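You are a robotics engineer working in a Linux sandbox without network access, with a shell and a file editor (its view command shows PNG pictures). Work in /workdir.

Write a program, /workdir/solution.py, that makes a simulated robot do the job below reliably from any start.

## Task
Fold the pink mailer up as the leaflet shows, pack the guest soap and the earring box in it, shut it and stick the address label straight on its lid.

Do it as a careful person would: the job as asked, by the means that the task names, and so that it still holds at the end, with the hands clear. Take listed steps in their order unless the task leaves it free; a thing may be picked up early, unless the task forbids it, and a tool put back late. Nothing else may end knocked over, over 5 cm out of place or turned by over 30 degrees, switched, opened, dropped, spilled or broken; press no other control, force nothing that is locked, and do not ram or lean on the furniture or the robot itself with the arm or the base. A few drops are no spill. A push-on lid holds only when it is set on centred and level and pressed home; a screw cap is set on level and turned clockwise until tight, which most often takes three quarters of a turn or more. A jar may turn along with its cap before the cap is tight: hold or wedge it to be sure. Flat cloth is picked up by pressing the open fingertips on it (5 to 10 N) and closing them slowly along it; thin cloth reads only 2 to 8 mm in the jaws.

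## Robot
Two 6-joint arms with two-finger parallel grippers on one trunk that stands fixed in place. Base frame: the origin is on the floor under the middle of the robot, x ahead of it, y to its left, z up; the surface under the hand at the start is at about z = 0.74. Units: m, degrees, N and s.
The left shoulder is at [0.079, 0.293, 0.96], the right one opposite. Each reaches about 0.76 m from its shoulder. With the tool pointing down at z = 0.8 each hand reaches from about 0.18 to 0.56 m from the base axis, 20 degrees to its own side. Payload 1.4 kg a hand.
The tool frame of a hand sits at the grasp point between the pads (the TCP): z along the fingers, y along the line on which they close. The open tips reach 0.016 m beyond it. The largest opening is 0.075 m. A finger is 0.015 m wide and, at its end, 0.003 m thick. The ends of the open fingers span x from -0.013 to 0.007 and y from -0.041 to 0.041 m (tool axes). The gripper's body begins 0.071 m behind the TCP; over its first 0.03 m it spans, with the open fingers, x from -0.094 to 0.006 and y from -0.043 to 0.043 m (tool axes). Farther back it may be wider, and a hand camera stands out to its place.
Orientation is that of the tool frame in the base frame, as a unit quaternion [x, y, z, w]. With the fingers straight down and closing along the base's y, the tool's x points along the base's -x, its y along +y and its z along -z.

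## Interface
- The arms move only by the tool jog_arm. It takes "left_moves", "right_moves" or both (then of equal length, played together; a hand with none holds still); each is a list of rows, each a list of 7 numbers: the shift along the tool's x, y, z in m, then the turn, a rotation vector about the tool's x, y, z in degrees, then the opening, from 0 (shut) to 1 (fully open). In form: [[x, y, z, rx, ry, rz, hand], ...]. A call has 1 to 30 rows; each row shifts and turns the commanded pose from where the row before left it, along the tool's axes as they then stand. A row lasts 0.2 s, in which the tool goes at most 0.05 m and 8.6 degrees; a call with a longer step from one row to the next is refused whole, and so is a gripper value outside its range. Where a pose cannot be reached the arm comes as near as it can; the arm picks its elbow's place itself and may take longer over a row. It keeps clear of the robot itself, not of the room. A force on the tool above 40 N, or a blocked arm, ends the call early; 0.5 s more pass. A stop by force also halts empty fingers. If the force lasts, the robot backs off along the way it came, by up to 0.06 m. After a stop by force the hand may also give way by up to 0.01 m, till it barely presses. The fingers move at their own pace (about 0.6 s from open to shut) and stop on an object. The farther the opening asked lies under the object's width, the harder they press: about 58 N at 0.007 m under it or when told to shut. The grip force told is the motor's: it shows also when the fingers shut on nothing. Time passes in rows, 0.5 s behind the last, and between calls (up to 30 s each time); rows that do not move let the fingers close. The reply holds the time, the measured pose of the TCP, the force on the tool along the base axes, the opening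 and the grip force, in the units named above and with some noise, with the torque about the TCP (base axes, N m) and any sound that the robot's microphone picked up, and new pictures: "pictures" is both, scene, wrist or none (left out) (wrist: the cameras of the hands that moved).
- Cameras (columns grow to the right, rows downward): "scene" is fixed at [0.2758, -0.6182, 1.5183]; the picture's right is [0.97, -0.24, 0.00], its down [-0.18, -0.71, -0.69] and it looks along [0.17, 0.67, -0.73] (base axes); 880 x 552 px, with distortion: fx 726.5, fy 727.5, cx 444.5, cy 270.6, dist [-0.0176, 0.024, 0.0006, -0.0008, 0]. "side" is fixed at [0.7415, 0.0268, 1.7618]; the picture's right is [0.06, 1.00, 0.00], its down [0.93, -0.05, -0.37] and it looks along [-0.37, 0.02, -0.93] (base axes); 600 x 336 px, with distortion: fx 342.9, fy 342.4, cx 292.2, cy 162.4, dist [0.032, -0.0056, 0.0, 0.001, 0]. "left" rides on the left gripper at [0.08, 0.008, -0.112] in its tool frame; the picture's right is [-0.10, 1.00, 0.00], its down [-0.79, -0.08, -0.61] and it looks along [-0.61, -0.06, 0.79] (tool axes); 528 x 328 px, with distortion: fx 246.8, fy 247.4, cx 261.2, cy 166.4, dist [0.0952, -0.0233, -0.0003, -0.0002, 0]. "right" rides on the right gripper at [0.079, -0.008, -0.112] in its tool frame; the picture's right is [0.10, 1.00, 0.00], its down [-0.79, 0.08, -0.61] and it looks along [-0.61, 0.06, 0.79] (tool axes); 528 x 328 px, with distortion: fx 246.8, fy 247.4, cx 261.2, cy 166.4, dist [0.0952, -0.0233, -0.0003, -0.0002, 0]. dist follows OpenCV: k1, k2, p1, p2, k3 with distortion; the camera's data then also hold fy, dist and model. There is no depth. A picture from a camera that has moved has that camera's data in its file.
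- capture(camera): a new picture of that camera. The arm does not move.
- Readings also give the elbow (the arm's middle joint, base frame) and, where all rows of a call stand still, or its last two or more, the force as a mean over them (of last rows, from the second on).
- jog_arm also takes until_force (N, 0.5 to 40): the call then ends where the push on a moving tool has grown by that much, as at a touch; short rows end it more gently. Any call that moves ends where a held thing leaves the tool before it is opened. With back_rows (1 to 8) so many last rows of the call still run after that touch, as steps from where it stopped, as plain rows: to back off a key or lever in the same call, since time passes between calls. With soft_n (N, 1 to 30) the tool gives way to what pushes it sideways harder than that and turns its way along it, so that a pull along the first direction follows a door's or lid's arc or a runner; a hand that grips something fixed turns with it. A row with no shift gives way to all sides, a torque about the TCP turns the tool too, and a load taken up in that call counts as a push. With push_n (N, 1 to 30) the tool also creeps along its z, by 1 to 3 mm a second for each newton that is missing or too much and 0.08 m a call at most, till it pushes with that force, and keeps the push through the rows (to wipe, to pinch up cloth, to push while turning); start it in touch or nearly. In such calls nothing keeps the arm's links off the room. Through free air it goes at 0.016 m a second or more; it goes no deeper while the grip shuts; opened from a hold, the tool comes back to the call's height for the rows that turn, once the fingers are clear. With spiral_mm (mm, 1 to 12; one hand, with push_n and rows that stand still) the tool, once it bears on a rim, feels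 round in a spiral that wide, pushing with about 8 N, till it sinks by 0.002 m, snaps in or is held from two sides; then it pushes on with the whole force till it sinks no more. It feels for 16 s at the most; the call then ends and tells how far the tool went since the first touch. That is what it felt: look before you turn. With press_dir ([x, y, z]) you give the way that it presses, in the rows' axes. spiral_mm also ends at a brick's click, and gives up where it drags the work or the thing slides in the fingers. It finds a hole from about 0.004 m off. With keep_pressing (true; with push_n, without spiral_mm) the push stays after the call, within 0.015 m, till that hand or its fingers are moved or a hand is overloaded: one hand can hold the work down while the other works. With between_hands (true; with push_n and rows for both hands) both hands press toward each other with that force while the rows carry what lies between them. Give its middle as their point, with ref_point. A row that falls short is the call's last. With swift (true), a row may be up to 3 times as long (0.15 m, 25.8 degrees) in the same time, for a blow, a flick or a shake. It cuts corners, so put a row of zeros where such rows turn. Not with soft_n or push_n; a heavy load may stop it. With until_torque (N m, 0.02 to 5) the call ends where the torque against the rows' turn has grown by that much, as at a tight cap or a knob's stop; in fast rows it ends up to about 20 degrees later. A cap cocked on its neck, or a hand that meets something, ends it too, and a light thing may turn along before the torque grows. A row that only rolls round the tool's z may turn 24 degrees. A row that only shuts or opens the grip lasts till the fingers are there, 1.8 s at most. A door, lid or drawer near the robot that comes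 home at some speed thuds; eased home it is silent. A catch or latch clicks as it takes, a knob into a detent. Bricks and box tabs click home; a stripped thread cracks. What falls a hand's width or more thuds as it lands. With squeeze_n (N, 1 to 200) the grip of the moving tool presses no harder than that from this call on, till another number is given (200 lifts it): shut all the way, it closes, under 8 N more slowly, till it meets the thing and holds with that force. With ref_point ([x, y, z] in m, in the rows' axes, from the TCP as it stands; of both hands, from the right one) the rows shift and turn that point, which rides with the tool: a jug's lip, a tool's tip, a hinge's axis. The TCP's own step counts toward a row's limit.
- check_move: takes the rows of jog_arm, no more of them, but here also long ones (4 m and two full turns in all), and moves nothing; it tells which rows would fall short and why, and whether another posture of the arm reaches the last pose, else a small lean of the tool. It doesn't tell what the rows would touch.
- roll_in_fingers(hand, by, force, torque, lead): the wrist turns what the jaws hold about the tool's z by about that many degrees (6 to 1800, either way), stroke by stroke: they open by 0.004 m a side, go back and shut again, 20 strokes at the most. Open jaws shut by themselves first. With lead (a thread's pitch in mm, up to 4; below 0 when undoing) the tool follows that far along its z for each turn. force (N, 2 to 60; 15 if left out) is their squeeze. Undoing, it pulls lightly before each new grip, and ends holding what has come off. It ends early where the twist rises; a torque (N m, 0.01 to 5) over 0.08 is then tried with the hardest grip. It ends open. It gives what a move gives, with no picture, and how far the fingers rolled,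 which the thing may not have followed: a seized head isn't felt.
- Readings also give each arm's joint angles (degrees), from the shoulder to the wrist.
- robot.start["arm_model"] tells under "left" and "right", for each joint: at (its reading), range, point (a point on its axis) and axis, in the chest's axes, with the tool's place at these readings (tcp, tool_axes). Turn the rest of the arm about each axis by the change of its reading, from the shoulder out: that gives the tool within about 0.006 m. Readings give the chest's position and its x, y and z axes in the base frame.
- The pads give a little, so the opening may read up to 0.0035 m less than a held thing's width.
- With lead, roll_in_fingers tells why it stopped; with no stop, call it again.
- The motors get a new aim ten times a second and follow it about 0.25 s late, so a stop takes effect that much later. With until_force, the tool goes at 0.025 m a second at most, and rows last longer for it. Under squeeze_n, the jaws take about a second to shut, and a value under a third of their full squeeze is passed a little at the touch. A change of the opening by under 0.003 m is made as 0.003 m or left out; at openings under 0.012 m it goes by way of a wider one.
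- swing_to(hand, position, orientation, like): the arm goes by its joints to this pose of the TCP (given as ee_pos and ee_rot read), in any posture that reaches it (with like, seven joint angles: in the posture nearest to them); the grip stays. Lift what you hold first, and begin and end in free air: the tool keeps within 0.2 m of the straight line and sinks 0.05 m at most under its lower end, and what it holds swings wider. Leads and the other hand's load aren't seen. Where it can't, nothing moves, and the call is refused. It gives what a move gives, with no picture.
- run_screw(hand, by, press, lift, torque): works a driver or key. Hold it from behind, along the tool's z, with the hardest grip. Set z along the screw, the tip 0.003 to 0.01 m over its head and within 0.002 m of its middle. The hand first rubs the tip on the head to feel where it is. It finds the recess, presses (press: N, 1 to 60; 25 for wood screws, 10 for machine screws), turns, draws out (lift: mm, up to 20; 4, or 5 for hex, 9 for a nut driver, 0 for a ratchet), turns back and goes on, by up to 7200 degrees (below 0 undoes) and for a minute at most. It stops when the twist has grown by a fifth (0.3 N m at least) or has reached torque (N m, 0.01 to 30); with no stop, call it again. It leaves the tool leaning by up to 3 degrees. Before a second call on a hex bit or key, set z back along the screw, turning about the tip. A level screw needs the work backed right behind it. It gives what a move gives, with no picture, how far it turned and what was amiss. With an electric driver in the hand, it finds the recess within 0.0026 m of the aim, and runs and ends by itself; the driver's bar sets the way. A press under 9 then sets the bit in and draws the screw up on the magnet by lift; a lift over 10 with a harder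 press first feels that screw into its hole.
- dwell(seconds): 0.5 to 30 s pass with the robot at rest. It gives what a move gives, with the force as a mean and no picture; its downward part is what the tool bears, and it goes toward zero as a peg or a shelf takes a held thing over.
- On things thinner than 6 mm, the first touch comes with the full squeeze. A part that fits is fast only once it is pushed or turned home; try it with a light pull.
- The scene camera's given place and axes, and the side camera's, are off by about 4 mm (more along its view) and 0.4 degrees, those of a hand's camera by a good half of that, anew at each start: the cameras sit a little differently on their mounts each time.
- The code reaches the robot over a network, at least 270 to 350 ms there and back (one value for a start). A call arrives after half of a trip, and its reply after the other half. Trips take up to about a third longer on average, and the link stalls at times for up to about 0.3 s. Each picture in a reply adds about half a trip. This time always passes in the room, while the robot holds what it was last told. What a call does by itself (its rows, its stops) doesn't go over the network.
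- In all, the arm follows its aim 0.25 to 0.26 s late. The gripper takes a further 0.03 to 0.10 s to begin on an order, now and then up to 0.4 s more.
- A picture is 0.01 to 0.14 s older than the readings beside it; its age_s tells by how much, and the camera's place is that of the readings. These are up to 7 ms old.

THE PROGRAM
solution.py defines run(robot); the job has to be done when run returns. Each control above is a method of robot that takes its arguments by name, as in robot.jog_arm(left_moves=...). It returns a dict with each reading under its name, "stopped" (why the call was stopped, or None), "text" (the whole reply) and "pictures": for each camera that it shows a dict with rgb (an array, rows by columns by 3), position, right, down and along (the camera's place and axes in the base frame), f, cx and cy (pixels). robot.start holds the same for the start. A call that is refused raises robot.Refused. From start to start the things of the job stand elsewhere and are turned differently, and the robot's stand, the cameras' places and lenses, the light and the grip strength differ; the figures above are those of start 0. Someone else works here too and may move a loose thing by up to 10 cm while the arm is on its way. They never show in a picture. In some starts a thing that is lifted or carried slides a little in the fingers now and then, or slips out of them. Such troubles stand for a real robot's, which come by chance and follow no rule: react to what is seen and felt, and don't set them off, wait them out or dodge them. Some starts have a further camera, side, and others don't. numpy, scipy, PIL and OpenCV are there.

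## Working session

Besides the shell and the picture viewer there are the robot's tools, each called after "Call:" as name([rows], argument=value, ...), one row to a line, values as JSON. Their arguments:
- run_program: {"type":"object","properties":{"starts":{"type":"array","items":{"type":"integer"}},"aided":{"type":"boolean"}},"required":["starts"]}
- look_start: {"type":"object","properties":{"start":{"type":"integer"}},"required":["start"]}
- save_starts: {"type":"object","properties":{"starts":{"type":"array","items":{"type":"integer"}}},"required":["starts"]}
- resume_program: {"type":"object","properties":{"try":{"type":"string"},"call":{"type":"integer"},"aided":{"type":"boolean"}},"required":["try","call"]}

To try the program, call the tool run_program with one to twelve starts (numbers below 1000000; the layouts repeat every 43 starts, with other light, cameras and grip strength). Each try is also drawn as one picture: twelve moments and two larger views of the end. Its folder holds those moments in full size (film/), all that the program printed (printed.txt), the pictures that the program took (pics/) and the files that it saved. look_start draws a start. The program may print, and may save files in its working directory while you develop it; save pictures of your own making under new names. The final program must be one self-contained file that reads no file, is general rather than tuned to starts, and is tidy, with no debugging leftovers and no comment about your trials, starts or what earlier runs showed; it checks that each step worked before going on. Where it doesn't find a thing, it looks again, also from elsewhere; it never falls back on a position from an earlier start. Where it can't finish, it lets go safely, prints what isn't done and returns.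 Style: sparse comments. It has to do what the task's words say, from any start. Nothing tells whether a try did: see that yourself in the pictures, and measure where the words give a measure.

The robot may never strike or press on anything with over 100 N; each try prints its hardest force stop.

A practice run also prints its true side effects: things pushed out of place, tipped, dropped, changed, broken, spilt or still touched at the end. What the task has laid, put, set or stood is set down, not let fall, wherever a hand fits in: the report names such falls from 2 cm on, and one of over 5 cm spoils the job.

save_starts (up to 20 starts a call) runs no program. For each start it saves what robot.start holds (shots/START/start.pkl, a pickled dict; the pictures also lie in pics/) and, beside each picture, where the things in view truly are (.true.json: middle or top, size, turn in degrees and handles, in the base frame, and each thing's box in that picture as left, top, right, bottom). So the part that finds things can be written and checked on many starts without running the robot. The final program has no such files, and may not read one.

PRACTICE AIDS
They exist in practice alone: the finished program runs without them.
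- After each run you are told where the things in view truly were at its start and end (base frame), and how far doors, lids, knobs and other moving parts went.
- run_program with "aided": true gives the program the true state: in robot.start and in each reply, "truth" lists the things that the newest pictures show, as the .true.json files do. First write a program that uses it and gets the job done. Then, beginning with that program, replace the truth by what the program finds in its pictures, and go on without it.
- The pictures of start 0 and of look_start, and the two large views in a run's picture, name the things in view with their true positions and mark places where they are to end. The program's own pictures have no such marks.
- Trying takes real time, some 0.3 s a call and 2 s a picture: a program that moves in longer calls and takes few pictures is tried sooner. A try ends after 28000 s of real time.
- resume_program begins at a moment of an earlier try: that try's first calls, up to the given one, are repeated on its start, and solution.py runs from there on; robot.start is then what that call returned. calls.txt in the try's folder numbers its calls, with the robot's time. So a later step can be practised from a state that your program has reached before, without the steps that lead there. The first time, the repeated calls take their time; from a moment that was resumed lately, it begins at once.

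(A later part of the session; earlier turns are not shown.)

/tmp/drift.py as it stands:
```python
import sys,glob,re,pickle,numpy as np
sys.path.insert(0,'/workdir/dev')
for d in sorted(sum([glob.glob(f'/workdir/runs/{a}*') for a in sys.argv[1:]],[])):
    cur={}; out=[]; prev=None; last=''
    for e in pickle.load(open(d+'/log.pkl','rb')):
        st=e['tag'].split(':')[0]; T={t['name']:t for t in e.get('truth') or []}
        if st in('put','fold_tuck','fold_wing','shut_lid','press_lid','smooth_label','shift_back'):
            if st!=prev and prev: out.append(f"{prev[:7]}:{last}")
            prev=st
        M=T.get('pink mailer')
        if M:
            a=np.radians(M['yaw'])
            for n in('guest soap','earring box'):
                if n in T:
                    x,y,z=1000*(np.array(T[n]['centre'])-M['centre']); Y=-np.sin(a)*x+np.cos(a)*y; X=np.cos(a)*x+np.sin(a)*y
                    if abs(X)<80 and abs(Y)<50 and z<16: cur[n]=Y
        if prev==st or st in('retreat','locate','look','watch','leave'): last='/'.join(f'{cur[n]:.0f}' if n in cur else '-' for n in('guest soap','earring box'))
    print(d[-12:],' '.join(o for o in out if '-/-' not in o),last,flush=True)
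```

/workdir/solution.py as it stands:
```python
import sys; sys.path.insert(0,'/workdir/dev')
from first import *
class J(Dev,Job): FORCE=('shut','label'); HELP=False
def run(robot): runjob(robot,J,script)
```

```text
truly, at the end (base frame, m): pink mailer middle [0.427, 0.006, 0.741], turned -58.0 degrees; earring box middle [0.443, -0.013, 0.752], turned 122.0 degrees; address label middle [0.439, -0.011, 0.802], turned -58.0 degrees; pink mailer left wall top middle [0.378, 0.082, 0.803], turned to 81.3 degrees (shut 90.0, open 0.0); pink mailer left back ear middle [0.402, 0.097, 0.77], turned to 89.5 degrees (shut 90.0, open 0.0); pink mailer left outer wall middle [0.377, 0.085, 0.772], turned to 89.6 degrees (shut 90.0, open 0.0); pink mailer left inner wall middle [0.38, 0.079, 0.774], turned to 98.0 degrees (shut 90.0, open 0.0); pink mailer left lid wing middle [0.386, 0.072, 0.778], turned to 102.4 degrees (shut 90.0, open 0.0); pink mailer left front ear middle [0.354, 0.066, 0.771], turned to 89.9 degrees (shut 90.0, open 0.0); pink mailer right wall top middle [0.475, -0.07, 0.802], turned to 93.7 degrees (shut 90.0, open 0.0); pink mailer right front ear middle [0.45, -0.086, 0.771], turned to 89.7 degrees (shut 90.0, open 0.0); pink mailer front wall middle [0.383, -0.022, 0.772], turned to 89.2 degrees (shut 90.0, open 0.0); pink mailer right lid wing middle [0.469, -0.058, 0.778], turned to 103.2 degrees (shut 90.0, open 0.0); pink mailer tuck flap middle [0.385, -0.02, 0.771], turned to 88.1 degrees (shut 90.0, open 0.0); pink mailer right outer wall middle [0.477, -0.073, 0.772], turned to 89.6 degrees (shut 90.0, open 0.0); pink mailer right inner wall middle [0.473, -0.067, 0.772], turned to 85.6 degrees (shut 90.0, open 0.0)
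truly, parts that move: pink mailer left front ear turns from 90 (shut) to 0 (open) degrees: -0 at the start, -36.5 to 172 on the way, 89.9 at the end; pink mailer front wall turns from 90 (shut) to 0 (open) degrees: 0 at the start, 0 to 148.9 on the way, 89.2 at the end; pink mailer left lid wing turns from 90 (shut) to 0 (open) degrees: 0 at the start, -0.1 to 172 on the way, 102.4 at the end; pink mailer left outer wall turns from 90 (shut) to 0 (open) degrees: -0 at the start, -0 to 90.5 on the way, 89.6 at the end; pink mailer left back ear turns from 90 (shut) to 0 (open) degrees: 0 at the start, 0 to 172 on the way, 89.5 at the end; pink mailer left wall top turns from 90 (shut) to 0 (open) degrees: -0 at the start, -0.1 to 98.7 on the way, 81.3 at the end; pink mailer left inner wall turns from 90 (shut) to 0 (open) degrees: -0 at the start, -0 to 111.1 on the way, 98 at the end; pink mailer right front ear turns from 90 (shut) to 0 (open) degrees: -0 at the start, -36.5 to 172 on the way, 89.7 at the end

start 369: the program ran to its end; ended at 739 s after 238 calls; force stops 0; side effects: none; picture: runs/072_start369/film.png
truly, at the start (base frame, m): pink mailer middle [0.292, 0.095, 0.741], turned -88.0 degrees; guest soap middle [0.449, 0.282, 0.749], turned -14.0 degrees; pink mailer inside top [0.296, 0.095, 0.743], turned -88.0 degrees; earring box middle [0.393, 0.404, 0.749], turned 20.0 degrees; address label middle [0.536, -0.273, 0.815], turned -125.0 degrees; pink mailer right outer wall middle [0.295, -0.029, 0.741], turned to -0.0 degrees (shut 90.0, open 0.0); pink mailer left inner wall middle [0.286, 0.286, 0.741], turned to -0.0 degrees (shut 90.0, open 0.0); pink mailer left wall top middle [0.287, 0.253, 0.741],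 turned to -0.0 degrees (shut 90.0, open 0.0); pink mailer right wall top middle [0.296, -0.063, 0.741], turned to -0.0 degrees (shut 90.0, open 0.0); pink mailer right front ear middle [0.214, -0.02, 0.741], turned to -0.0 degrees (shut 90.0, open 0.0); pink mailer left outer wall middle [0.288, 0.219, 0.741], turned to -0.0 degrees (shut 90.0, open 0.0); pink mailer right inner wall middle [0.297, -0.096, 0.741], turned to -0.0 degrees (shut 90.0, open 0.0); pink mailer right back ear middle [0.375, -0.015, 0.741], turned to 0.0 degrees (shut 90.0, open 0.0); pink mailer left back ear middle [0.369, 0.21, 0.741], turned to 0.0 degrees (shut 90.0, open 0.0); pink mailer left front ear middle [0.208, 0.205, 0.741], turned to -0.0 degrees (shut 90.0, open 0.0); pink mailer front wall middle [0.21, 0.093, 0.741], turned to 0.0 degrees (shut 90.0, open 0.0)
truly, at the end (base frame, m): pink mailer middle [0.457, 0.039, 0.741], turned -91.0 degrees; guest soap middle [0.46, 0.077, 0.752], turned 0.0 degrees; address label middle [0.448, 0.012, 0.802], turned -90.0 degrees; pink mailer left wall top middle [0.458, 0.129, 0.803], turned to 80.3 degrees (shut 90.0, open 0.0); pink mailer right wall top middle [0.456, -0.051, 0.802], turned to 93.7 degrees (shut 90.0, open 0.0); pink mailer left front ear middle [0.428, 0.13, 0.771], turned to 89.5 degrees (shut 90.0, open 0.0); pink mailer right front ear middle [0.426, -0.051, 0.771], turned to 89.4 degrees (shut 90.0, open 0.0); pink mailer left outer wall middle [0.458, 0.133, 0.772], turned to 89.6 degrees (shut 90.0, open 0.0); pink mailer left inner wall middle [0.457, 0.126, 0.774], turned to 98.9 degrees (shut 90.0, open 0.0); pink mailer right outer wall middle [0.456, -0.054, 0.772], turned to 89.6 degrees (shut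 90.0, open 0.0); pink mailer left lid wing middle [0.459, 0.117, 0.778], turned to 102.1 degrees (shut 90.0, open 0.0); pink mailer right inner wall middle [0.456, -0.047, 0.772], turned to 85.6 degrees (shut 90.0, open 0.0); pink mailer right lid wing middle [0.457, -0.038, 0.778], turned to 103.1 degrees (shut 90.0, open 0.0); pink mailer left back ear middle [0.486, 0.129, 0.77], turned to 89.5 degrees (shut 90.0, open 0.0); pink mailer lid middle [0.457, 0.039, 0.8], turned to 91.5 degrees (shut 90.0, open 0.0); pink mailer front wall middle [0.405, 0.04, 0.772], turned to 89.3 degrees (shut 90.0, open 0.0)
truly, parts that move: pink mailer right outer wall turns from 90 (shut) to 0 (open) degrees: -0 at the start, -0 to 90.4 on the way, 89.6 at the end; pink mailer left inner wall turns from 90 (shut) to 0 (open) degrees: -0 at the start, -0 to 111.7 on the way, 98.9 at the end; pink mailer left wall top turns from 90 (shut) to 0 (open) degrees: -0 at the start, -0 to 99.1 on the way, 80.3 at the end; pink mailer right wall top turns from 90 (shut) to 0 (open) degrees: -0 at the start, -0.1 to 99.1 on the way, 93.7 at the end; pink mailer right front ear turns from 90 (shut) to 0 (open) degrees: -0 at the start, -51.9 to 172 on the way, 89.4 at the end; pink mailer left outer wall turns from 90 (shut) to 0 (open) degrees: -0 at the start, -0 to 90.4 on the way, 89.6 at the end; pink mailer right inner wall turns from 90 (shut) to 0 (open) degrees: -0 at the start, -0 to 110.2 on the way, 85.6 at the end; pink mailer right back ear turns from 90 (shut) to 0 (open) degrees: 0 at the start, 0 to 172 on the way, 89.5 at the end

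start 370: the program ran to its end; ended at 857 s after 272 calls; force stops 0; side effects: none; picture: runs/072_start370/film.png
truly, at the start (base frame, m): pink mailer middle [0.469, -0.067, 0.741], turned 64.0 degrees; guest soap middle [0.632, 0.288, 0.749], turned -138.0 degrees; pink mailer inside top [0.466, -0.065, 0.743], turned 64.0 degrees; earring box middle [0.535, 0.263, 0.749], turned 6.0 degrees; address label middle [0.416, -0.362, 0.815], turned -65.0 degrees; pink mailer left wall top middle [0.401, -0.209, 0.741], turned to 0.0 degrees (shut 90.0, open 0.0); pink mailer left outer wall middle [0.415, -0.178, 0.741], turned to -0.0 degrees (shut 90.0, open 0.0); pink mailer left inner wall middle [0.386, -0.238, 0.741], turned to 0.0 degrees (shut 90.0, open 0.0); pink mailer left back ear middle [0.348, -0.133, 0.741], turned to 0.0 degrees (shut 90.0, open 0.0); pink mailer left front ear middle [0.493, -0.203, 0.741], turned to -0.0 degrees (shut 90.0, open 0.0); label feeder middle [0.461, -0.341, 0.777], turned -65.0 degrees; pink mailer left lid wing middle [0.277, -0.09, 0.741], turned to -0.0 degrees (shut 90.0, open 0.0); pink mailer back wall middle [0.395, -0.031, 0.741], turned to -0.0 degrees (shut 90.0, open 0.0); pink mailer front wall middle [0.543, -0.102, 0.741], turned to 0.0 degrees (shut 90.0, open 0.0); pink mailer lid middle [0.323, 0.004, 0.741], turned to -0.0 degrees (shut 90.0, open 0.0); pink mailer tuck flap middle [0.254, 0.037, 0.741], turned to -0.0 degrees (shut 90.0, open 0.0)
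truly, at the end (base frame, m): pink mailer middle [0.425, 0.005, 0.741], turned -27.0 degrees; guest soap middle [0.395, 0.027, 0.752], turned -117.0 degrees; pink mailer inside top [0.427, 0.009, 0.743], turned -27.0 degrees; earring box middle [0.456, 0.004, 0.752], turned 63.0 degrees; address label middle [0.444, -0.003, 0.802], turned -28.0 degrees; pink mailer left wall top middle [0.345, 0.047, 0.803], turned to 81.5 degrees (shut 90.0, open 0.0); pink mailer left back ear middle [0.358, 0.072, 0.77], turned to 89.5 degrees (shut 90.0, open 0.0); pink mailer left lid wing middle [0.357, 0.042, 0.778], turned to 102.2 degrees (shut 90.0, open 0.0); pink mailer left outer wall middle [0.342, 0.048, 0.772], turned to 89.6 degrees (shut 90.0, open 0.0); pink mailer left inner wall middle [0.348, 0.045, 0.774], turned to 97.7 degrees (shut 90.0, open 0.0); pink mailer front wall middle [0.401, -0.041, 0.772], turned to 89.3 degrees (shut 90.0, open 0.0); pink mailer tuck flap middle [0.402, -0.038, 0.771], turned to 88.1 degrees (shut 90.0, open 0.0); pink mailer back wall middle [0.448, 0.05, 0.772], turned to 91.2 degrees (shut 90.0, open 0.0); pink mailer left front ear middle [0.331, 0.021, 0.771], turned to 89.8 degrees (shut 90.0, open 0.0); pink mailer lid middle [0.425, 0.005, 0.8], turned to 91.5 degrees (shut 90.0, open 0.0); pink mailer right front ear middle [0.491, -0.062, 0.771], turned to 89.6 degrees (shut 90.0, open 0.0)
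truly, parts that move: pink mailer left wall top turns from 90 (shut) to 0 (open) degrees: 0 at the start, -0.1 to 98.5 on the way, 81.5 at the end; pink mailer left outer wall turns from 90 (shut) to 0 (open) degrees: -0 at the start, -0.1 to 90.5 on the way, 89.6 at the end; pink mailer left inner wall turns from 90 (shut) to 0 (open) degrees: 0 at the start, 0 to 111.5 on the way, 97.7 at the end; pink mailer left back ear turns from 90 (shut) to 0 (open) degrees: 0 at the start, 0 to 172 on the way, 89.5 at the end; pink mailer left front ear turns from 90 (shut) to 0 (open) degrees: -0 at the start, -27.9 to 172 on the way, 89.8 at the end; pink mailer left lid wing turns from 90 (shut) to 0 (open) degrees: -0 at the start, -0 to 172 on the way, 102.2 at the end; pink mailer back wall turns from 90 (shut) to 0 (open) degrees: -0 at the start, -0.1 to 92.7 on the way, 91.2 at the end; pink mailer front wall turns from 90 (shut) to 0 (open) degrees: 0 at the start, 0 to 146.3 on the way, 89.3 at the end

start 372: the program ran to its end; ended at 812 s after 263 calls; force stops 0; side effects: none; picture: runs/072_start372/film.png
truly, at the start (base frame, m): pink mailer middle [0.344, -0.091, 0.741], turned -38.0 degrees; guest soap middle [0.411, 0.238, 0.749], turned 111.0 degrees; pink mailer inside top [0.347, -0.088, 0.743], turned -38.0 degrees; earring box middle [0.421, 0.36, 0.749], turned 49.0 degrees; address label middle [0.372, -0.416, 0.815], turned -95.0 degrees; pink mailer left back ear middle [0.306, 0.042, 0.741], turned to 0.0 degrees (shut 90.0, open 0.0); pink mailer left wall top middle [0.22, 0.007, 0.741], turned to -0.0 degrees (shut 90.0, open 0.0); pink mailer left inner wall middle [0.195, 0.028, 0.741], turned to -0.0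 degrees (shut 90.0, open 0.0); pink mailer left lid wing middle [0.363, 0.101, 0.741], turned to 0.0 degrees (shut 90.0, open 0.0); pink mailer left outer wall middle [0.247, -0.014, 0.741], turned to -0.0 degrees (shut 90.0, open 0.0); pink mailer left front ear middle [0.206, -0.084, 0.741], turned to -0.0 degrees (shut 90.0, open 0.0); pink mailer front wall middle [0.293, -0.155, 0.741], turned to 0.0 degrees (shut 90.0, open 0.0); pink mailer back wall middle [0.395, -0.026, 0.741], turned to -0.0 degrees (shut 90.0, open 0.0); pink mailer lid middle [0.445, 0.037, 0.741], turned to -0.0 degrees (shut 90.0, open 0.0); pink mailer right front ear middle [0.382, -0.224, 0.741], turned to -0.0 degrees (shut 90.0, open 0.0); pink mailer tuck flap middle [0.493, 0.097, 0.741], turned to -0.0 degrees (shut 90.0, open 0.0)
truly, at the end (base frame, m): pink mailer middle [0.432, 0.003, 0.741], turned -56.0 degrees; guest soap middle [0.417, 0.035, 0.752], turned -144.0 degrees; pink mailer inside top [0.435, 0.005, 0.743], turned -56.0 degrees; earring box middle [0.453, -0.017, 0.752], turned 124.0 degrees; address label middle [0.447, -0.016, 0.802], turned -57.0 degrees; pink mailer left wall top middle [0.381, 0.077, 0.803], turned to 81.7 degrees (shut 90.0, open 0.0); pink mailer left back ear middle [0.405, 0.093, 0.77], turned to 89.5 degrees (shut 90.0, open 0.0); pink mailer left outer wall middle [0.379, 0.08, 0.772], turned to 89.6 degrees (shut 90.0, open 0.0); pink mailer left inner wall middle [0.383, 0.074, 0.774], turned to 97.6 degrees (shut 90.0, open 0.0); pink mailer left lid wing middle [0.389, 0.067, 0.778], turned to 102.2 degrees (shut 90.0, open 0.0); pink mailer right wall top middle [0.483, -0.072, 0.802], turned to 93.5 degrees (shut 90.0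, open 0.0); pink mailer right front ear middle [0.458, -0.088, 0.771], turned to 89.6 degrees (shut 90.0, open 0.0); pink mailer front wall middle [0.389, -0.027, 0.772], turned to 89.3 degrees (shut 90.0, open 0.0); pink mailer right lid wing middle [0.476, -0.06, 0.778], turned to 103.2 degrees (shut 90.0, open 0.0); pink mailer tuck flap middle [0.391, -0.025, 0.771], turned to 88.1 degrees (shut 90.0, open 0.0); pink mailer right outer wall middle [0.485, -0.075, 0.772], turned to 89.6 degrees (shut 90.0, open 0.0)
truly, parts that move: pink mailer left back ear turns from 90 (shut) to 0 (open) degrees: 0 at the start, 0 to 172 on the way, 89.5 at the end; pink mailer left wall top turns from 90 (shut) to 0 (open) degrees: -0 at the start, -0 to 99.3 on the way, 81.7 at the end; pink mailer left inner wall turns from 90 (shut) to 0 (open) degrees: -0 at the start, -0 to 110.5 on the way, 97.6 at the end; pink mailer left lid wing turns from 90 (shut) to 0 (open) degrees: 0 at the start, -0.1 to 172 on the way, 102.2 at the end; pink mailer left outer wall turns from 90 (shut) to 0 (open) degrees: -0 at the start, -0 to 90.4 on the way, 89.6 at the end; pink mailer left front ear turns from 90 (shut) to 0 (open) degrees: -0 at the start, -31.8 to 172 on the way, 89.6 at the end; pink mailer front wall turns from 90 (shut) to 0 (open) degrees: 0 at the start, 0 to 147.8 on the way, 89.3 at the end; pink mailer back wall turns from 90 (shut) to 0 (open) degrees: -0 at the start, -0 to 92.7 on the way, 91.2 at the end

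start 373: the program ran to its end; ended at 852 s after 282 calls; force stops 0; side effects: none; picture: runs/072_start373/film.png
truly, at the start (base frame, m): pink mailer middle [0.415, 0.108, 0.741], turned 166.0 degrees; guest soap middle [0.341, 0.339, 0.749], turned 145.0 degrees; pink mailer inside top [0.414, 0.104, 0.743], turned 166.0 degrees; earring box middle [0.24, 0.342, 0.749], turned -66.0 degrees; address label middle [0.429, -0.306, 0.815], turned -84.0 degrees; pink mailer right front ear middle [0.326, 0.214, 0.741], turned to -0.0 degrees (shut 90.0, open 0.0); pink mailer right lid wing middle [0.274, -0.024, 0.741], turned to 0.0 degrees (shut 90.0, open 0.0); pink mailer front wall middle [0.435, 0.187, 0.741], turned to 0.0 degrees (shut 90.0, open 0.0); pink mailer right back ear middle [0.286, 0.057, 0.741], turned to 0.0 degrees (shut 90.0, open 0.0); pink mailer lid middle [0.375, -0.05, 0.741], turned to -0.0 degrees (shut 90.0, open 0.0); pink mailer back wall middle [0.395, 0.028, 0.741], turned to -0.0 degrees (shut 90.0, open 0.0); pink mailer tuck flap middle [0.357, -0.124, 0.741], turned to -0.0 degrees (shut 90.0, open 0.0); pink mailer right outer wall middle [0.295, 0.138, 0.741], turned to -0.0 degrees (shut 90.0, open 0.0); pink mailer right wall top middle [0.262, 0.147, 0.741], turned to -0.0 degrees (shut 90.0, open 0.0); pink mailer right inner wall middle [0.23, 0.155, 0.741], turned to -0.0 degrees (shut 90.0, open 0.0); pink mailer left front ear middle [0.544, 0.158, 0.741], turned to -0.0 degrees (shut 90.0, open 0.0)
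truly, at the end (base frame, m): pink mailer middle [0.423, 0.011, 0.741], turned -55.0 degrees; guest soap middle [0.405, 0.044, 0.752], turned -144.0 degrees; pink mailer inside top [0.426, 0.014, 0.743], turned -55.0 degrees; earring box middle [0.445, -0.007, 0.752], turned 34.0 degrees; address label middle [0.436, -0.007, 0.802], turned -56.0 degrees; pink mailer left wall top middle [0.371, 0.085, 0.803], turned to 82.0 degrees (shut 90.0, open 0.0); pink mailer left back ear middle [0.395, 0.102, 0.77], turned to 89.5 degrees (shut 90.0, open 0.0); pink mailer left outer wall middle [0.369, 0.088, 0.772], turned to 89.6 degrees (shut 90.0, open 0.0); pink mailer left inner wall middle [0.373, 0.082, 0.774], turned to 97.3 degrees (shut 90.0, open 0.0); pink mailer left lid wing middle [0.38, 0.076, 0.778], turned to 102.1 degrees (shut 90.0, open 0.0); pink mailer right wall top middle [0.474, -0.063, 0.802], turned to 93.6 degrees (shut 90.0, open 0.0); pink mailer right front ear middle [0.45, -0.079, 0.771], turned to 89.6 degrees (shut 90.0, open 0.0); pink mailer left front ear middle [0.347, 0.069, 0.771], turned to 89.6 degrees (shut 90.0, open 0.0); pink mailer front wall middle [0.38, -0.018, 0.772], turned to 89.2 degrees (shut 90.0, open 0.0); pink mailer right lid wing middle [0.467, -0.051, 0.778], turned to 103.1 degrees (shut 90.0, open 0.0); pink mailer tuck flap middle [0.382, -0.017, 0.771], turned to 88.1 degrees (shut 90.0, open 0.0)
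truly, parts that move: pink mailer right front ear turns from 90 (shut) to 0 (open) degrees: -0 at the start, -50.8 to 172 on the way, 89.6 at the end; pink mailer right lid wing turns from 90 (shut) to 0 (open) degrees: 0 at the start, -0.4 to 172 on the way, 103.1 at the end; pink mailer front wall turns from 90 (shut) to 0 (open) degrees: 0 at the start, 0 to 152.6 on the way, 89.2 at the end; pink mailer right back ear turns from 90 (shut) to 0 (open) degrees: 0 at the start, 0 to 172 on the way, 89.5 at the end; pink mailer lid turns from 90 (shut) to 0 (open) degrees: -0 at the start, -2.6 to 91.5 on the way, 91.5 at the end; pink mailer back wall turns from 90 (shut) to 0 (open) degrees: -0 at the start, -0 to 92.5 on the way, 91.2 at the end; pink mailer tuck flap turns from 90 (shut) to 0 (open) degrees: -0 at the start, -0 to 121.8 on the way, 88.1 at the end; pink mailer right outer wall turns from 90 (shut) to 0 (open) degrees: -0 at the start, -0 to 90.5 on the way, 89.6 at the end

start 375: the program ran to its end; ended at 779 s after 244 calls; force stops 0; side effects: none; picture: runs/072_start375/film.png
truly, at the start (base frame, m): pink mailer middle [0.438, 0.01, 0.741], turned 134.0 degrees; guest soap middle [0.447, 0.247, 0.749], turned 175.0 degrees; pink mailer inside top [0.436, 0.007, 0.743], turned 134.0 degrees; earring box middle [0.397, 0.332, 0.749], turned 160.0 degrees; address label middle [0.417, -0.363, 0.815], turned -122.0 degrees; pink mailer lid middle [0.321, -0.103, 0.741], turned to -0.0 degrees (shut 90.0, open 0.0); pink mailer tuck flap middle [0.266, -0.156, 0.741], turned to -0.0 degrees (shut 90.0, open 0.0); pink mailer left lid wing middle [0.394, -0.178, 0.741], turned to 0.0 degrees (shut 90.0, open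 0.0); pink mailer back wall middle [0.379, -0.047, 0.741], turned to -0.0 degrees (shut 90.0, open 0.0); pink mailer right lid wing middle [0.249, -0.027, 0.741], turned to 0.0 degrees (shut 90.0, open 0.0); pink mailer right inner wall middle [0.306, 0.148, 0.741], turned to -0.0 degrees (shut 90.0, open 0.0); pink mailer right wall top middle [0.329, 0.124, 0.741], turned to -0.0 degrees (shut 90.0, open 0.0); pink mailer right outer wall middle [0.353, 0.099, 0.741], turned to -0.0 degrees (shut 90.0, open 0.0); pink mailer left back ear middle [0.458, -0.127, 0.741], turned to 0.0 degrees (shut 90.0, open 0.0); pink mailer right back ear middle [0.302, 0.035, 0.741], turned to 0.0 degrees (shut 90.0, open 0.0); pink mailer right front ear middle [0.419, 0.147, 0.741], turned to -0.0 degrees (shut 90.0, open 0.0)
truly, at the end (base frame, m): pink mailer middle [0.452, 0.009, 0.741], turned -89.0 degrees; guest soap middle [0.455, 0.046, 0.752], turned -178.0 degrees; pink mailer inside top [0.456, 0.009, 0.743], turned -89.0 degrees; earring box middle [0.462, -0.018, 0.752], turned -180.0 degrees; address label middle [0.452, -0.017, 0.802], turned -87.0 degrees; pink mailer left wall top middle [0.45, 0.099, 0.803], turned to 80.8 degrees (shut 90.0, open 0.0); pink mailer right wall top middle [0.455, -0.081, 0.803], turned to 82.0 degrees (shut 90.0, open 0.0); pink mailer right front ear middle [0.425, -0.081, 0.771], turned to 89.7 degrees (shut 90.0, open 0.0); pink mailer left front ear middle [0.421, 0.099, 0.771], turned to 89.6 degrees (shut 90.0, open 0.0); pink mailer right outer wall middle [0.455, -0.084, 0.772], turned to 89.6 degrees (shut 90.0, open 0.0); pink mailer left outer wall middle [0.45, 0.103, 0.772], turned to 89.6 degrees (shut 90.0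, open 0.0); pink mailer left inner wall middle [0.45, 0.096, 0.774], turned to 98.4 degrees (shut 90.0, open 0.0); pink mailer right inner wall middle [0.455, -0.077, 0.774], turned to 97.3 degrees (shut 90.0, open 0.0); pink mailer left lid wing middle [0.452, 0.087, 0.778], turned to 102.3 degrees (shut 90.0, open 0.0); pink mailer right lid wing middle [0.456, -0.068, 0.778], turned to 103.2 degrees (shut 90.0, open 0.0); pink mailer left back ear middle [0.478, 0.1, 0.77], turned to 89.5 degrees (shut 90.0, open 0.0)
truly, parts that move: pink mailer lid turns from 90 (shut) to 0 (open) degrees: -0 at the start, -1.4 to 91.5 on the way, 91.5 at the end; pink mailer tuck flap turns from 90 (shut) to 0 (open) degrees: -0 at the start, -0 to 118.6 on the way, 88.1 at the end; pink mailer left lid wing turns from 90 (shut) to 0 (open) degrees: 0 at the start, 0 to 172 on the way, 102.3 at the end; pink mailer back wall turns from 90 (shut) to 0 (open) degrees: -0 at the start, -0 to 91.2 on the way, 91.2 at the end; pink mailer right lid wing turns from 90 (shut) to 0 (open) degrees: 0 at the start, -0.1 to 172 on the way, 103.2 at the end; pink mailer right inner wall turns from 90 (shut) to 0 (open) degrees: -0 at the start, -0 to 110.3 on the way, 97.3 at the end; pink mailer right wall top turns from 90 (shut) to 0 (open) degrees: -0 at the start, -0.1 to 98.7 on the way, 82 at the end; pink mailer right outer wall turns from 90 (shut) to 0 (open) degrees: -0 at the start, -0 to 90.5 on the way, 89.6 at the end

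start 399: the program ran to its end; ended at 766 s after 235 calls; force stops 0; side effects: none; picture: runs/072_start399/film.png
truly, at the start (base frame, m): pink mailer middle [0.398, -0.013, 0.741], turned -177.0 degrees; guest soap middle [0.582, 0.387, 0.749], turned 40.0 degrees; pink mailer inside top [0.398, -0.017, 0.743], turned -177.0 degrees; earring box middle [0.39, 0.296, 0.749], turned -166.0 degrees; address label middle [0.367, -0.392, 0.815], turned -88.0 degrees; pink mailer right back ear middle [0.289, -0.099, 0.741], turned to 0.0 degrees (shut 90.0, open 0.0); pink mailer back wall middle [0.402, -0.095, 0.741], turned to -0.0 degrees (shut 90.0, open 0.0); pink mailer right lid wing middle [0.302, -0.18, 0.741], turned to 0.0 degrees (shut 90.0, open 0.0); pink mailer right outer wall middle [0.274, -0.019, 0.741], turned to -0.0 degrees (shut 90.0, open 0.0); pink mailer right wall top middle [0.24, -0.021, 0.741], turned to -0.0 degrees (shut 90.0, open 0.0); pink mailer lid middle [0.406, -0.175, 0.741], turned to -0.0 degrees (shut 90.0, open 0.0); pink mailer right inner wall middle [0.207, -0.022, 0.741], turned to -0.0 degrees (shut 90.0, open 0.0); pink mailer right front ear middle [0.282, 0.062, 0.741], turned to -0.0 degrees (shut 90.0, open 0.0); pink mailer front wall middle [0.394, 0.069, 0.741], turned to 0.0 degrees (shut 90.0, open 0.0); pink mailer tuck flap middle [0.41, -0.252, 0.741], turned to -0.0 degrees (shut 90.0, open 0.0); pink mailer left back ear middle [0.514, -0.088, 0.741], turned to 0.0 degrees (shut 90.0, open 0.0)
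truly, at the end (base frame, m): pink mailer middle [0.422, 0.008, 0.741], turned -55.0 degrees; guest soap middle [0.405, 0.039, 0.752], turned 37.0 degrees; pink mailer inside top [0.425, 0.01, 0.743], turned -55.0 degrees; earring box middle [0.443, -0.008, 0.752], turned -54.0 degrees; address label middle [0.435, -0.01, 0.802], turned -54.0 degrees; pink mailer left wall top middle [0.37, 0.081, 0.803], turned to 82.3 degrees (shut 90.0, open 0.0); pink mailer left back ear middle [0.393, 0.098, 0.77], turned to 89.5 degrees (shut 90.0, open 0.0); pink mailer left outer wall middle [0.368, 0.084, 0.772], turned to 89.6 degrees (shut 90.0, open 0.0); pink mailer left inner wall middle [0.372, 0.078, 0.774], turned to 97.0 degrees (shut 90.0, open 0.0); pink mailer left lid wing middle [0.378, 0.072, 0.778], turned to 102.1 degrees (shut 90.0, open 0.0); pink mailer left front ear middle [0.346, 0.064, 0.771], turned to 89.6 degrees (shut 90.0, open 0.0); pink mailer right wall top middle [0.474, -0.066, 0.802], turned to 93.6 degrees (shut 90.0, open 0.0); pink mailer right front ear middle [0.45, -0.083, 0.771], turned to 89.6 degrees (shut 90.0, open 0.0); pink mailer front wall middle [0.379, -0.022, 0.772], turned to 89.3 degrees (shut 90.0, open 0.0); pink mailer right lid wing middle [0.467, -0.054, 0.778], turned to 103.2 degrees (shut 90.0, open 0.0); pink mailer tuck flap middle [0.382, -0.02, 0.771], turned to 88.1 degrees (shut 90.0, open 0.0)
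truly, parts that move: pink mailer right back ear turns from 90 (shut) to 0 (open) degrees: 0 at the start, 0 to 172 on the way, 89.5 at the end; pink mailer back wall turns from 90 (shut) to 0 (open) degrees: -0 at the start, -0.1 to 91.3 on the way, 91.2 at the end; pink mailer right lid wing turns from 90 (shut) to 0 (open) degrees: 0 at the start, -0.4 to 172 on the way, 103.2 at the end; pink mailer right outer wall turns from 90 (shut) to 0 (open) degrees: -0 at the start, -0 to 90.4 on the way, 89.6 at the end; pink mailer right wall top turns from 90 (shut) to 0 (open) degrees: -0 at the start, -0.1 to 99.2 on the way, 93.6 at the end; pink mailer lid turns from 90 (shut) to 0 (open) degrees: -0 at the start, -3 to 91.5 on the way, 91.5 at the end; pink mailer right inner wall turns from 90 (shut) to 0 (open) degrees: -0 at the start, -0 to 110.5 on the way, 85.7 at the end; pink mailer right front ear turns from 90 (shut) to 0 (open) degrees: -0 at the start, -44.4 to 172 on the way, 89.6 at the end
```

```bash
cd /workdir; cp dev/final_068.py solution.py; for d in runs/072_*; do echo "== $d"; grep -E "TROUBLE|FAILED|STOP|label miss|label fit|Not " $d/log.txt | sort -u | cut -c1-200; done; python3 /tmp/drift.py 072 | cut -c1-200; python3 /tmp/lab.py 072 | cut -c1-200
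```

```text
== runs/072_start345
   label fit [ 1.3 -1.5 -1.5] true [0.8 1.7 0.8]
   label miss [ 0.9 -0.5  0. ] 101.37878542769876 0.7567615961946289 46 [ 1.8 -0.5 96.4] [-30.3   3.6  -2.3]
105 328s fold_front_ear:506 r[122.5 -96.7  53.4] F[ 1  3 -2] w0.3 M(9,10,-4) B=24 F=91 LBE=91 LFE=95 LI=0 LT=-0 LW=0 RFE=-24 RI=-0 RT=-0 RW=0 STOP row 8 (right hand): the force on the tool passed its 
26 75s retreat:309 l[-205.1  -20.9  164.8] F[1 1 0] w0.0 r[197.7 -50.2 164.7] F[ 0 -2 -1] w0.0 M(14,-8,-4) LBE=0 LFE=0 LI=0 LT=-0 LW=0 RBE=0 RFE=0 RI=0 RT=0 RW=0 STOP row 13 (right hand): the arm was 
91 299s fold_front_ear:506 r[ 128.  -100.5   55.5] F[ 5  2 13] w0.6 M(10,9,-3) B=24 F=86 LBE=91 LFE=95 LI=0 LT=-0 LW=0 RFE=-24 RI=-0 RT=-0 RW=0 STOP row 8 (right hand): the force on the tool passed it
98 313s fold_front_ear:506 r[120.5 -96.1  54. ] F[-2  2 -2] w0.3 M(8,10,-4) B=24 F=90 LBE=91 LFE=95 LI=0 LT=-0 LW=0 RFE=-24 RI=-0 RT=-0 RW=0 STOP row 8 (right hand): the force on the tool passed its l
TROUBLE stopped in row 8 (right hand): the force on the tool passed its limit at 50 N (the readings are from after the ['fold_front_ear:506', 'run:272', 'play:859']
TROUBLE stopped in row 8 (right hand): the force on the tool passed its limit at 86 N (the readings are from after the ['fold_front_ear:506', 'run:272', 'play:859']
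== runs/072_start346
   label fit [ 1.2 -4.3  1.9] true [2.  2.2 1. ]
   label miss [-0.8 -1.4  0. ] 99.21469947200093 0.7267505749806221 55 [ -1.7  -1.4 100.1] [-30.6  -4.9   1.6]
== runs/072_start352
   label fit [12.8 -5.9  7.3] true [12.  -3.9  5.6]
   label miss [ 0. -0.  0.] 110.82420478383256 0.395019294780509 7 [  3.6  -6.  113.3] [-29.9  -0.9   0.4]
TROUBLE the lid caught on its way down ['close_lid:932', 'shut_lid:872']
== runs/072_start366
   label fit [9.5 2.7 3.5] true [6.4 4.5 1.5]
   label miss [-2.1 -4.2  0. ] 99.8754390254586 0.7127190992877138 43 [ -4.1  -4.2 103.5] [-30.6   5.4  -1.8]
== runs/072_start367
   label fit [ 3.7 -4.  -5. ] true [ 2.9  4.8 -1.5]
   label miss [-4.  1.  0.] 101.36729451729141 0.7505831064198375 45 [ -8.1   1.  103.3] [-29.9  -3.9  -0.6]
36 109s fold_back_ear:404 l[-50.3  78.8   7.3] F[-2 -2  7] w0.0 r[106.2  75.2   3.1] F[2 3 3] w26.2 M(-12,-2,-1) B=0 LBE=0 LT=-0 LW=0 LWg=0 L=0 RBE=0 RI=0 RT=-0 RW=0 RWg=0 STOP row 6 (right hand): the
TROUBLE stopped in row 6 (right hand): the force on the tool passed its limit at 40 N (the readings are from after the ['fold_back_ear:404', 'run:272', 'play:859']
== runs/072_start368
   label fit [ 5.3 -2.4 -0.6] true [ 4.3  2.5 -1.1]
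   label miss [-1.9 -5.1  0. ] 101.38477199788049 0.64453183391291 43 [ -3.7  -5.1 101.3] [-29.6  -4.3   0.3]
== runs/072_start369
   label fit [10.5 -8.1 -0.2] true [ 8.5 -5.2  0.3]
   label miss [ 0. -0.  0.] 101.91589706326673 0.44664607518446076 45 [  2.3 -10.5 105.3] [-30.1   4.4  -2.5]
== runs/072_start370
   label fit [-1.5  2.1 -2.9] true [ 3.2  1.7 -0.7]
   label miss [ 1.6 -5.3  0. ] 102.22375376740625 0.6376499498769919 48 [  3.2  -5.3 100.3] [-29.   -4.3   0.9]
== runs/072_start372
   label fit [ 3.9  1.  -0.3] true [ 6.9  2.9 -2.3]
   label miss [-0.1 -5.1  0. ] 101.64143753641267 0.5949631101991392 43 [ -0.2  -5.1 101. ] [-29.3  -5.6   0.5]
== runs/072_start373
   label fit [ 4.2 -3.4 -0.9] true [ 4.1  1.1 -1.1]
   label miss [-3.  -1.4  0. ] 100.55088016821588 0.5747965262908926 51 [ -6.   -1.4 104.9] [-29.3  -5.8   0.1]
== runs/072_start375
   label fit [ 7.8 -0.   2.1] true [5.2 3.3 1.3]
   label miss [ 0. -0.  0.] 104.37326983178173 0.47626800124913427 5 [  2.8 -11.  108.1] [-28.9  -0.   -0.3]
== runs/072_start399
   label fit [ 1.5 -2.3  0.6] true [4.1 1.9 0.2]
   label miss [-0.6 -4.3  0. ] 101.0366919427483 0.5758478603295836 43 [ -1.2  -4.3 103. ] [-28.4  -3.9   0.6]
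072_start345 put:10/8 fold_tu:7/6 fold_wi:2/3 shut_li:1/3 press_l:1/4 1/4
072_start346 put:14/16 fold_tu:12/13 fold_wi:11/12 shut_li:11/13 press_l:11/14 11/14
072_start352 put:10/10 fold_tu:7/5 fold_wi:7/5 shut_li:5/4 press_l:5/8 5/8
072_start366 put:6/10 fold_tu:5/9 fold_wi:3/7 shut_li:-2/5 press_l:-0/5 1/6
072_start367 put:10/7 fold_tu:8/6 fold_wi:8/5 shut_li:7/5 press_l:6/6 5/6
072_start368 put:13/7 fold_tu:11/5 fold_wi:10/4 shut_li:9/4 press_l:9/4 9/4
072_start369 put:7/9 fold_tu:5/8 fold_wi:4/8 shut_li:4/6 press_l:2/6 2/6
072_start370 put:8/15 fold_tu:8/15 fold_wi:6/14 shut_li:5/13 press_l:6/13 6/13
072_start372 put:10/12 fold_tu:8/7 fold_wi:6/7 shut_li:6/6 press_l:5/6 5/6
072_start373 put:7/10 fold_tu:6/10 fold_wi:4/8 shut_li:4/8 press_l:4/8 4/8
072_start375 put:7/11 fold_tu:5/9 fold_wi:4/7 shut_li:3/8 press_l:4/10 4/10
072_start399 put:8/11 fold_tu:6/9 fold_wi:6/9 shut_li:5/8 press_l:5/9 4/8
345 z[ 0.3  0.9 -0.4] x1 Merr4,1 (5,-5,-4)tip4,-1 (2,-4,-4)tip3,-2 (1,-1,-1)tip2,-2 (1,1,0)tip2,-2 (1,-0,0) (1,-0,0)
346 z[-0.3  0.9 -0.4] x-1 Merr3,1 (0,-3,5)tip-6,-1 (0,-5,5)tip-5,-2 (-1,-0,2)tip-5,-0 (-0,2,1)tip-4,-0 (-1,1,1) (1,1,1)
352 z[ 0.7  0.7 -0.4] x1 Merr2,-0 (8,-6,2)tip2,-4 (10,-6,2)tip2,-4 (12,-4,4)tip2,-4 (12,-1,5)tip2,-4 (10,1,9) (11,-3,6)
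366 z[ 0.   0.9 -0.4] x1 Merr-1,3 (-0,-7,-3)tip-2,-4 (1,-6,-4)tip-2,-3 (6,1,-1)tip1,1 (7,2,0)tip2,1 (7,2,0) (7,2,1)
367 z[-0.3  0.9 -0.4] x-1 Merr4,2 (-2,-1,3)tip-6,-1 (-3,-2,3)tip-6,-2 (-0,1,0)tip-1,-2 (1,3,-1)tip-0,-2 (1,3,-2) (1,2,-2)
368 z[-0.5  0.8 -0.3] x-1 Merr4,3 (0,-6,5)tip-6,-3 (-0,-8,5)tip-6,-4 (1,-0,2)tip-5,1 (0,3,1)tip-4,2 (-1,2,0) (1,1,0)
369 z[ 0.   0.9 -0.4] x1 Merr-1,1 (6,-13,-3)tip5,-2 (8,-13,-3)tip5,-3 (8,-11,-1)tip5,-3 (8,-8,1)tip4,-3 (8,-9,1) (7,-9,1)
370 z[ 0.   0.9 -0.4] x-1 Merr1,1 (-0,-6,4)tip-5,-1 (1,-6,3)tip-5,-1 (-1,-0,0)tip-7,3 (0,2,-1)tip-7,4 (1,1,-1) (1,1,-1)
372 z[-0.5  0.8 -0.3] x-1 Merr3,2 (3,-6,3)tip-5,-3 (2,-8,4)tip-4,-4 (4,1,0)tip-4,1 (4,3,-1)tip-3,2 (3,2,-1) (4,2,-1)
373 z[-0.5  0.8 -0.3] x-1 Merr2,-1 (0,-6,3)tip-5,-2 (2,-4,3)tip-4,-2 (2,-0,0)tip-2,-1 (1,1,-1)tip-2,-1 (1,1,-1) (2,0,-1)
375 z[ 0.3  0.9 -0.4] x1 Merr1,-3 (7,-10,-2)tip6,-4 (5,-2,-2)tip6,-3 (5,-1,-1)tip6,-3 (6,1,1)tip6,-4 (6,1,2) (6,-0,2)
399 z[-0.5  0.8 -0.3] x-1 Merr2,2 (2,-7,5)tip-2,-3 (3,-6,5)tip-2,-4 (2,-1,2)tip-1,0 (2,2,1)tip-2,0 (2,0,1) (2,0,1)
```

```bash
cd /workdir; sed -n '/def scoop/,/def crease_side/p' dev/job.py | sed -n 1,125p; python3 dev/show.py 072_start345 84-113 | cut -c1-230; grep -h "STOP" runs/072_start345/log.txt | cut -c140-520
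```

```text
    def scoop(self, hand, crease, R, u, z, tilt=29):
        """Slides one open finger down past a raised edge at (u, z) and in under it."""
        slope, low = sin(tilt) / cos(tilt), np.clip(z / 3.4, 8, 16)
        stroke = Stroke(self, hand, crease.tilted(R, tilt), -crease.inward, OPEN)
        stroke.arrive(crease.point(u - 12 - 10 * slope, z + 10), 125)
        stroke.to(crease.point(u - 9 + (z - low) * slope, low), step=15)
        return stroke.to(crease.point(u + 3 + (z - low) * slope, low))

    def fold_front(self, hand):
        """Gets a finger under the front wall while the base is rocked up, then folds the wall right over."""
        s = SIDE[hand]
        crease, R = Crease((s * 40, -51.5), Y, 60.5), upright(-s * X, 26)
        on_base = lambda: self.pin(OTHER[hand], (-s * 30, 21), 22, 50, lean=33, tilt=-4, heading=35, above=26)
        raised = self.angles["front"] > 25
        pin = on_base() if raised else self.pin(OTHER[hand], (-s * 25, 84), 12, lean=32, tilt=-4, heading=30, above=28)
        self.rock(not raised)
        self.watch(pin, self.aside(hand))
        pin.stay()
        _, y, z = at(self.in_panel("front"), (0, -112, 0))
        stroke = self.scoop(hand, crease, R, y + 51.5, min(z, 60))
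        self.run(stroke)
        if not raised:
            pin = on_base()
            self.rock(False)
            self.angles["front"] = 12
            self.watch(pin, unsure=["front"])
            pin.stay()
        self.carry(stroke, pin, crease, R, (
            (34, 16, 28, OPEN, 0, 4), (56, 14, 28, 65, 0, 5), (76, 14, 24, 50, 0, 6),
            (94, 13, 21, 38, 0, 6), (112, 13, 21, 30, 0, 6)))
        self.run(stroke, pin)
        self.chase(stroke, pin, 10)
        self.angles["front"] = 95
        self.locate("front")
        if self.angles["front"] < 70:
            raise Trouble("the front wall did not come up")
        pin.stay()
        self.carry(stroke, pin, crease, R, ((134, 10, 21, 25, 0, 7), (143, 10, 21, 25, 0, 11)))
        self.run(stroke.wait(1), pin.to(force=-19 * Z, rows=2))
        # A crease sets the more, the farther and the longer it is bent.
        for force in (20, 27, 33, 37):
            self.run(stroke.rebase().to(force=force * crease.along(240), rows=3).wait(2))
            _, y, z = stroke.reached()
            bend = 180 - np.degrees(np.arctan2(z - CARD, y + 51.5))
            if bend > 148.5 + 3 * (self.attempt and raised) or np.linalg.norm(self.reply[hand + "_contact_force"]) > 23:
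                break
        self.reply = self.robot.dwell(seconds=float(np.interp(bend, (150, 154, 158, 163), (28, 18, 9, 4))))
        ears = np.interp(bend, (148, 163), (-12, -44))
        self.angles.update({"front": 87, "left front ear": ears, "right front ear": ears})
        self.let_up(stroke, pin, crease, 135)

    def crease_side(self, hand):
== 072_start345

84 269s retreat:309 M(10,7,-7,t25)  | seeF 0.93 0.6s [0 1 0] LFE:1/93
85 274s watch:259 l[-189 -71 165] F[0 4 0] w0 r[56 -34 8] F[6 0 27] w0 M(9,3,-3)  | see 0.83 0.0s [ 0 -2 -1] LFE:-1/93
86 282s fold_front_ear:506 l[-59 -45 27] F[-1 0 0] w22 M(12,8,-3) F=85 LFE=154
87 284s fold_front_ear:509 l[-54 -49 27] F[-1 -2 0] w8 r[56 -26 11] F[1 -1 16] w0 M(11,8,-3) F=89 LFE=172
88 287s fold_front_ear:514 l[-113 -47 80] F[1 -1 -3] w53 r[57 -26 10] F[4 -2 22] w0 M(11,8,-3) F=84 LFE=98
89 291s retreat:309 M(9,7,-7,t24)  | seeF 0.91 0.5s [0 0 0]
90 296s watch:259 l[-46 14 2] F[-1 0 17] w0 r[202 15 171] F[-2 3 0] w0 M(8,5,-3) F=86 LFE=95 | see 0.73 0.0s [ 0 -2  0]
91 299s fold_front_ear:506 r[128 -100 56] F[5 2 13] w1 M(10,9,-3) STOP row 8 R at 50 
TROUBLE stopped in row 8 (right hand): the force on the tool passed its limit at 50 N (the readings 
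92 302s retreat:309 M(10,14,-3,t24) 
93 304s settle:868 l[-182 -79 163] F[0 1 0] w0 r[204 15 161] F[1 -1 -1] w0 M(10,14,-3,t24) 
94 305s settle:868 l[-182 -79 163] F[0 1 0] w0 r[202 15 169] F[0 0 -2] w0 M(10,14,-3,t24)  | seeF 0.92 0.6s [-1  1 -1]
97 310s watch:259 l[-45 15 2] F[-1 -1 18] w0 r[202 16 170] F[2 -3 -1] w0 M(10,10,-5) F=90 | see 0.73 0.0s [ 1 -2  0]
98 313s fold_front_ear:506 r[120 -96 54] F[-2 2 -2] w0 M(8,10,-4) STOP row 8 R at 50 
TROUBLE stopped in row 8 (right hand): the force on the tool passed its limit at 50 N (the readings 
99 317s retreat:309 M(9,15,-4,t24) 
100 318s settle:868 l[-180 -82 166] F[-1 1 0] w0 r[206 17 165] F[2 -1 -2] w0 M(9,15,-4,t24) 
101 319s settle:868 l[-180 -82 166] F[0 1 1] w0 r[205 18 169] F[-3 3 1] w0 M(9,15,-4,t24)  | seeF 0.93 0.6s [-1  0  0]
104 325s watch:259 l[-45 15 2] F[-1 -1 22] w0 r[204 20 170] F[1 -2 0] w0 M(10,10,-5)  | see 0.72 0.0s [ 1 -2  1]
105 328s fold_front_ear:506 r[122 -97 53] F[1 3 -2] w0 M(9,10,-4) STOP row 8 R at 86 
TROUBLE stopped in row 8 (right hand): the force on the tool passed its limit at 86 N (the readings 
106 332s retreat:309 M(9,15,-4,t25) 
107 333s settle:868 l[-177 -88 164] F[0 1 0] w0 r[207 24 162] F[0 0 -2] w0 M(9,15,-4,t25) 
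108 334s settle:868 l[-177 -88 164] F[-1 -1 0] w0 r[207 24 162] F[0 0 0] w0 M(9,15,-4,t25)  | seeF 0.95 0.6s [0 1 0]
111 340s watch:259 l[-45 16 2] F[-1 -2 18] w0 r[204 27 169] F[-2 0 -1] w0 M(8,10,-4)  | see 0.74 0.0s [ 1 -2  0]
112 347s fold_front_ear:506 r[57 -44 34] F[3 -1 1] w21 M(9,11,-3) F=85 RFE=156
113 349s fold_front_ear:509 l[-45 16 3] F[0 2 12] w0 r[55 -48 34] F[3 1 3] w7 M(9,11,-3) F=88 RFE=172
0 RFE=0 RI=0 RT=0 RW=0 STOP row 13 (right hand): the arm was blocked; the commanded pose is 
RW=0 STOP row 8 (right hand): the force on the tool passed its limit at 50
0 STOP row 8 (right hand): the force on the tool passed its limit at 50
=0 STOP row 8 (right hand): the force on the tool passed its limit at 86
```

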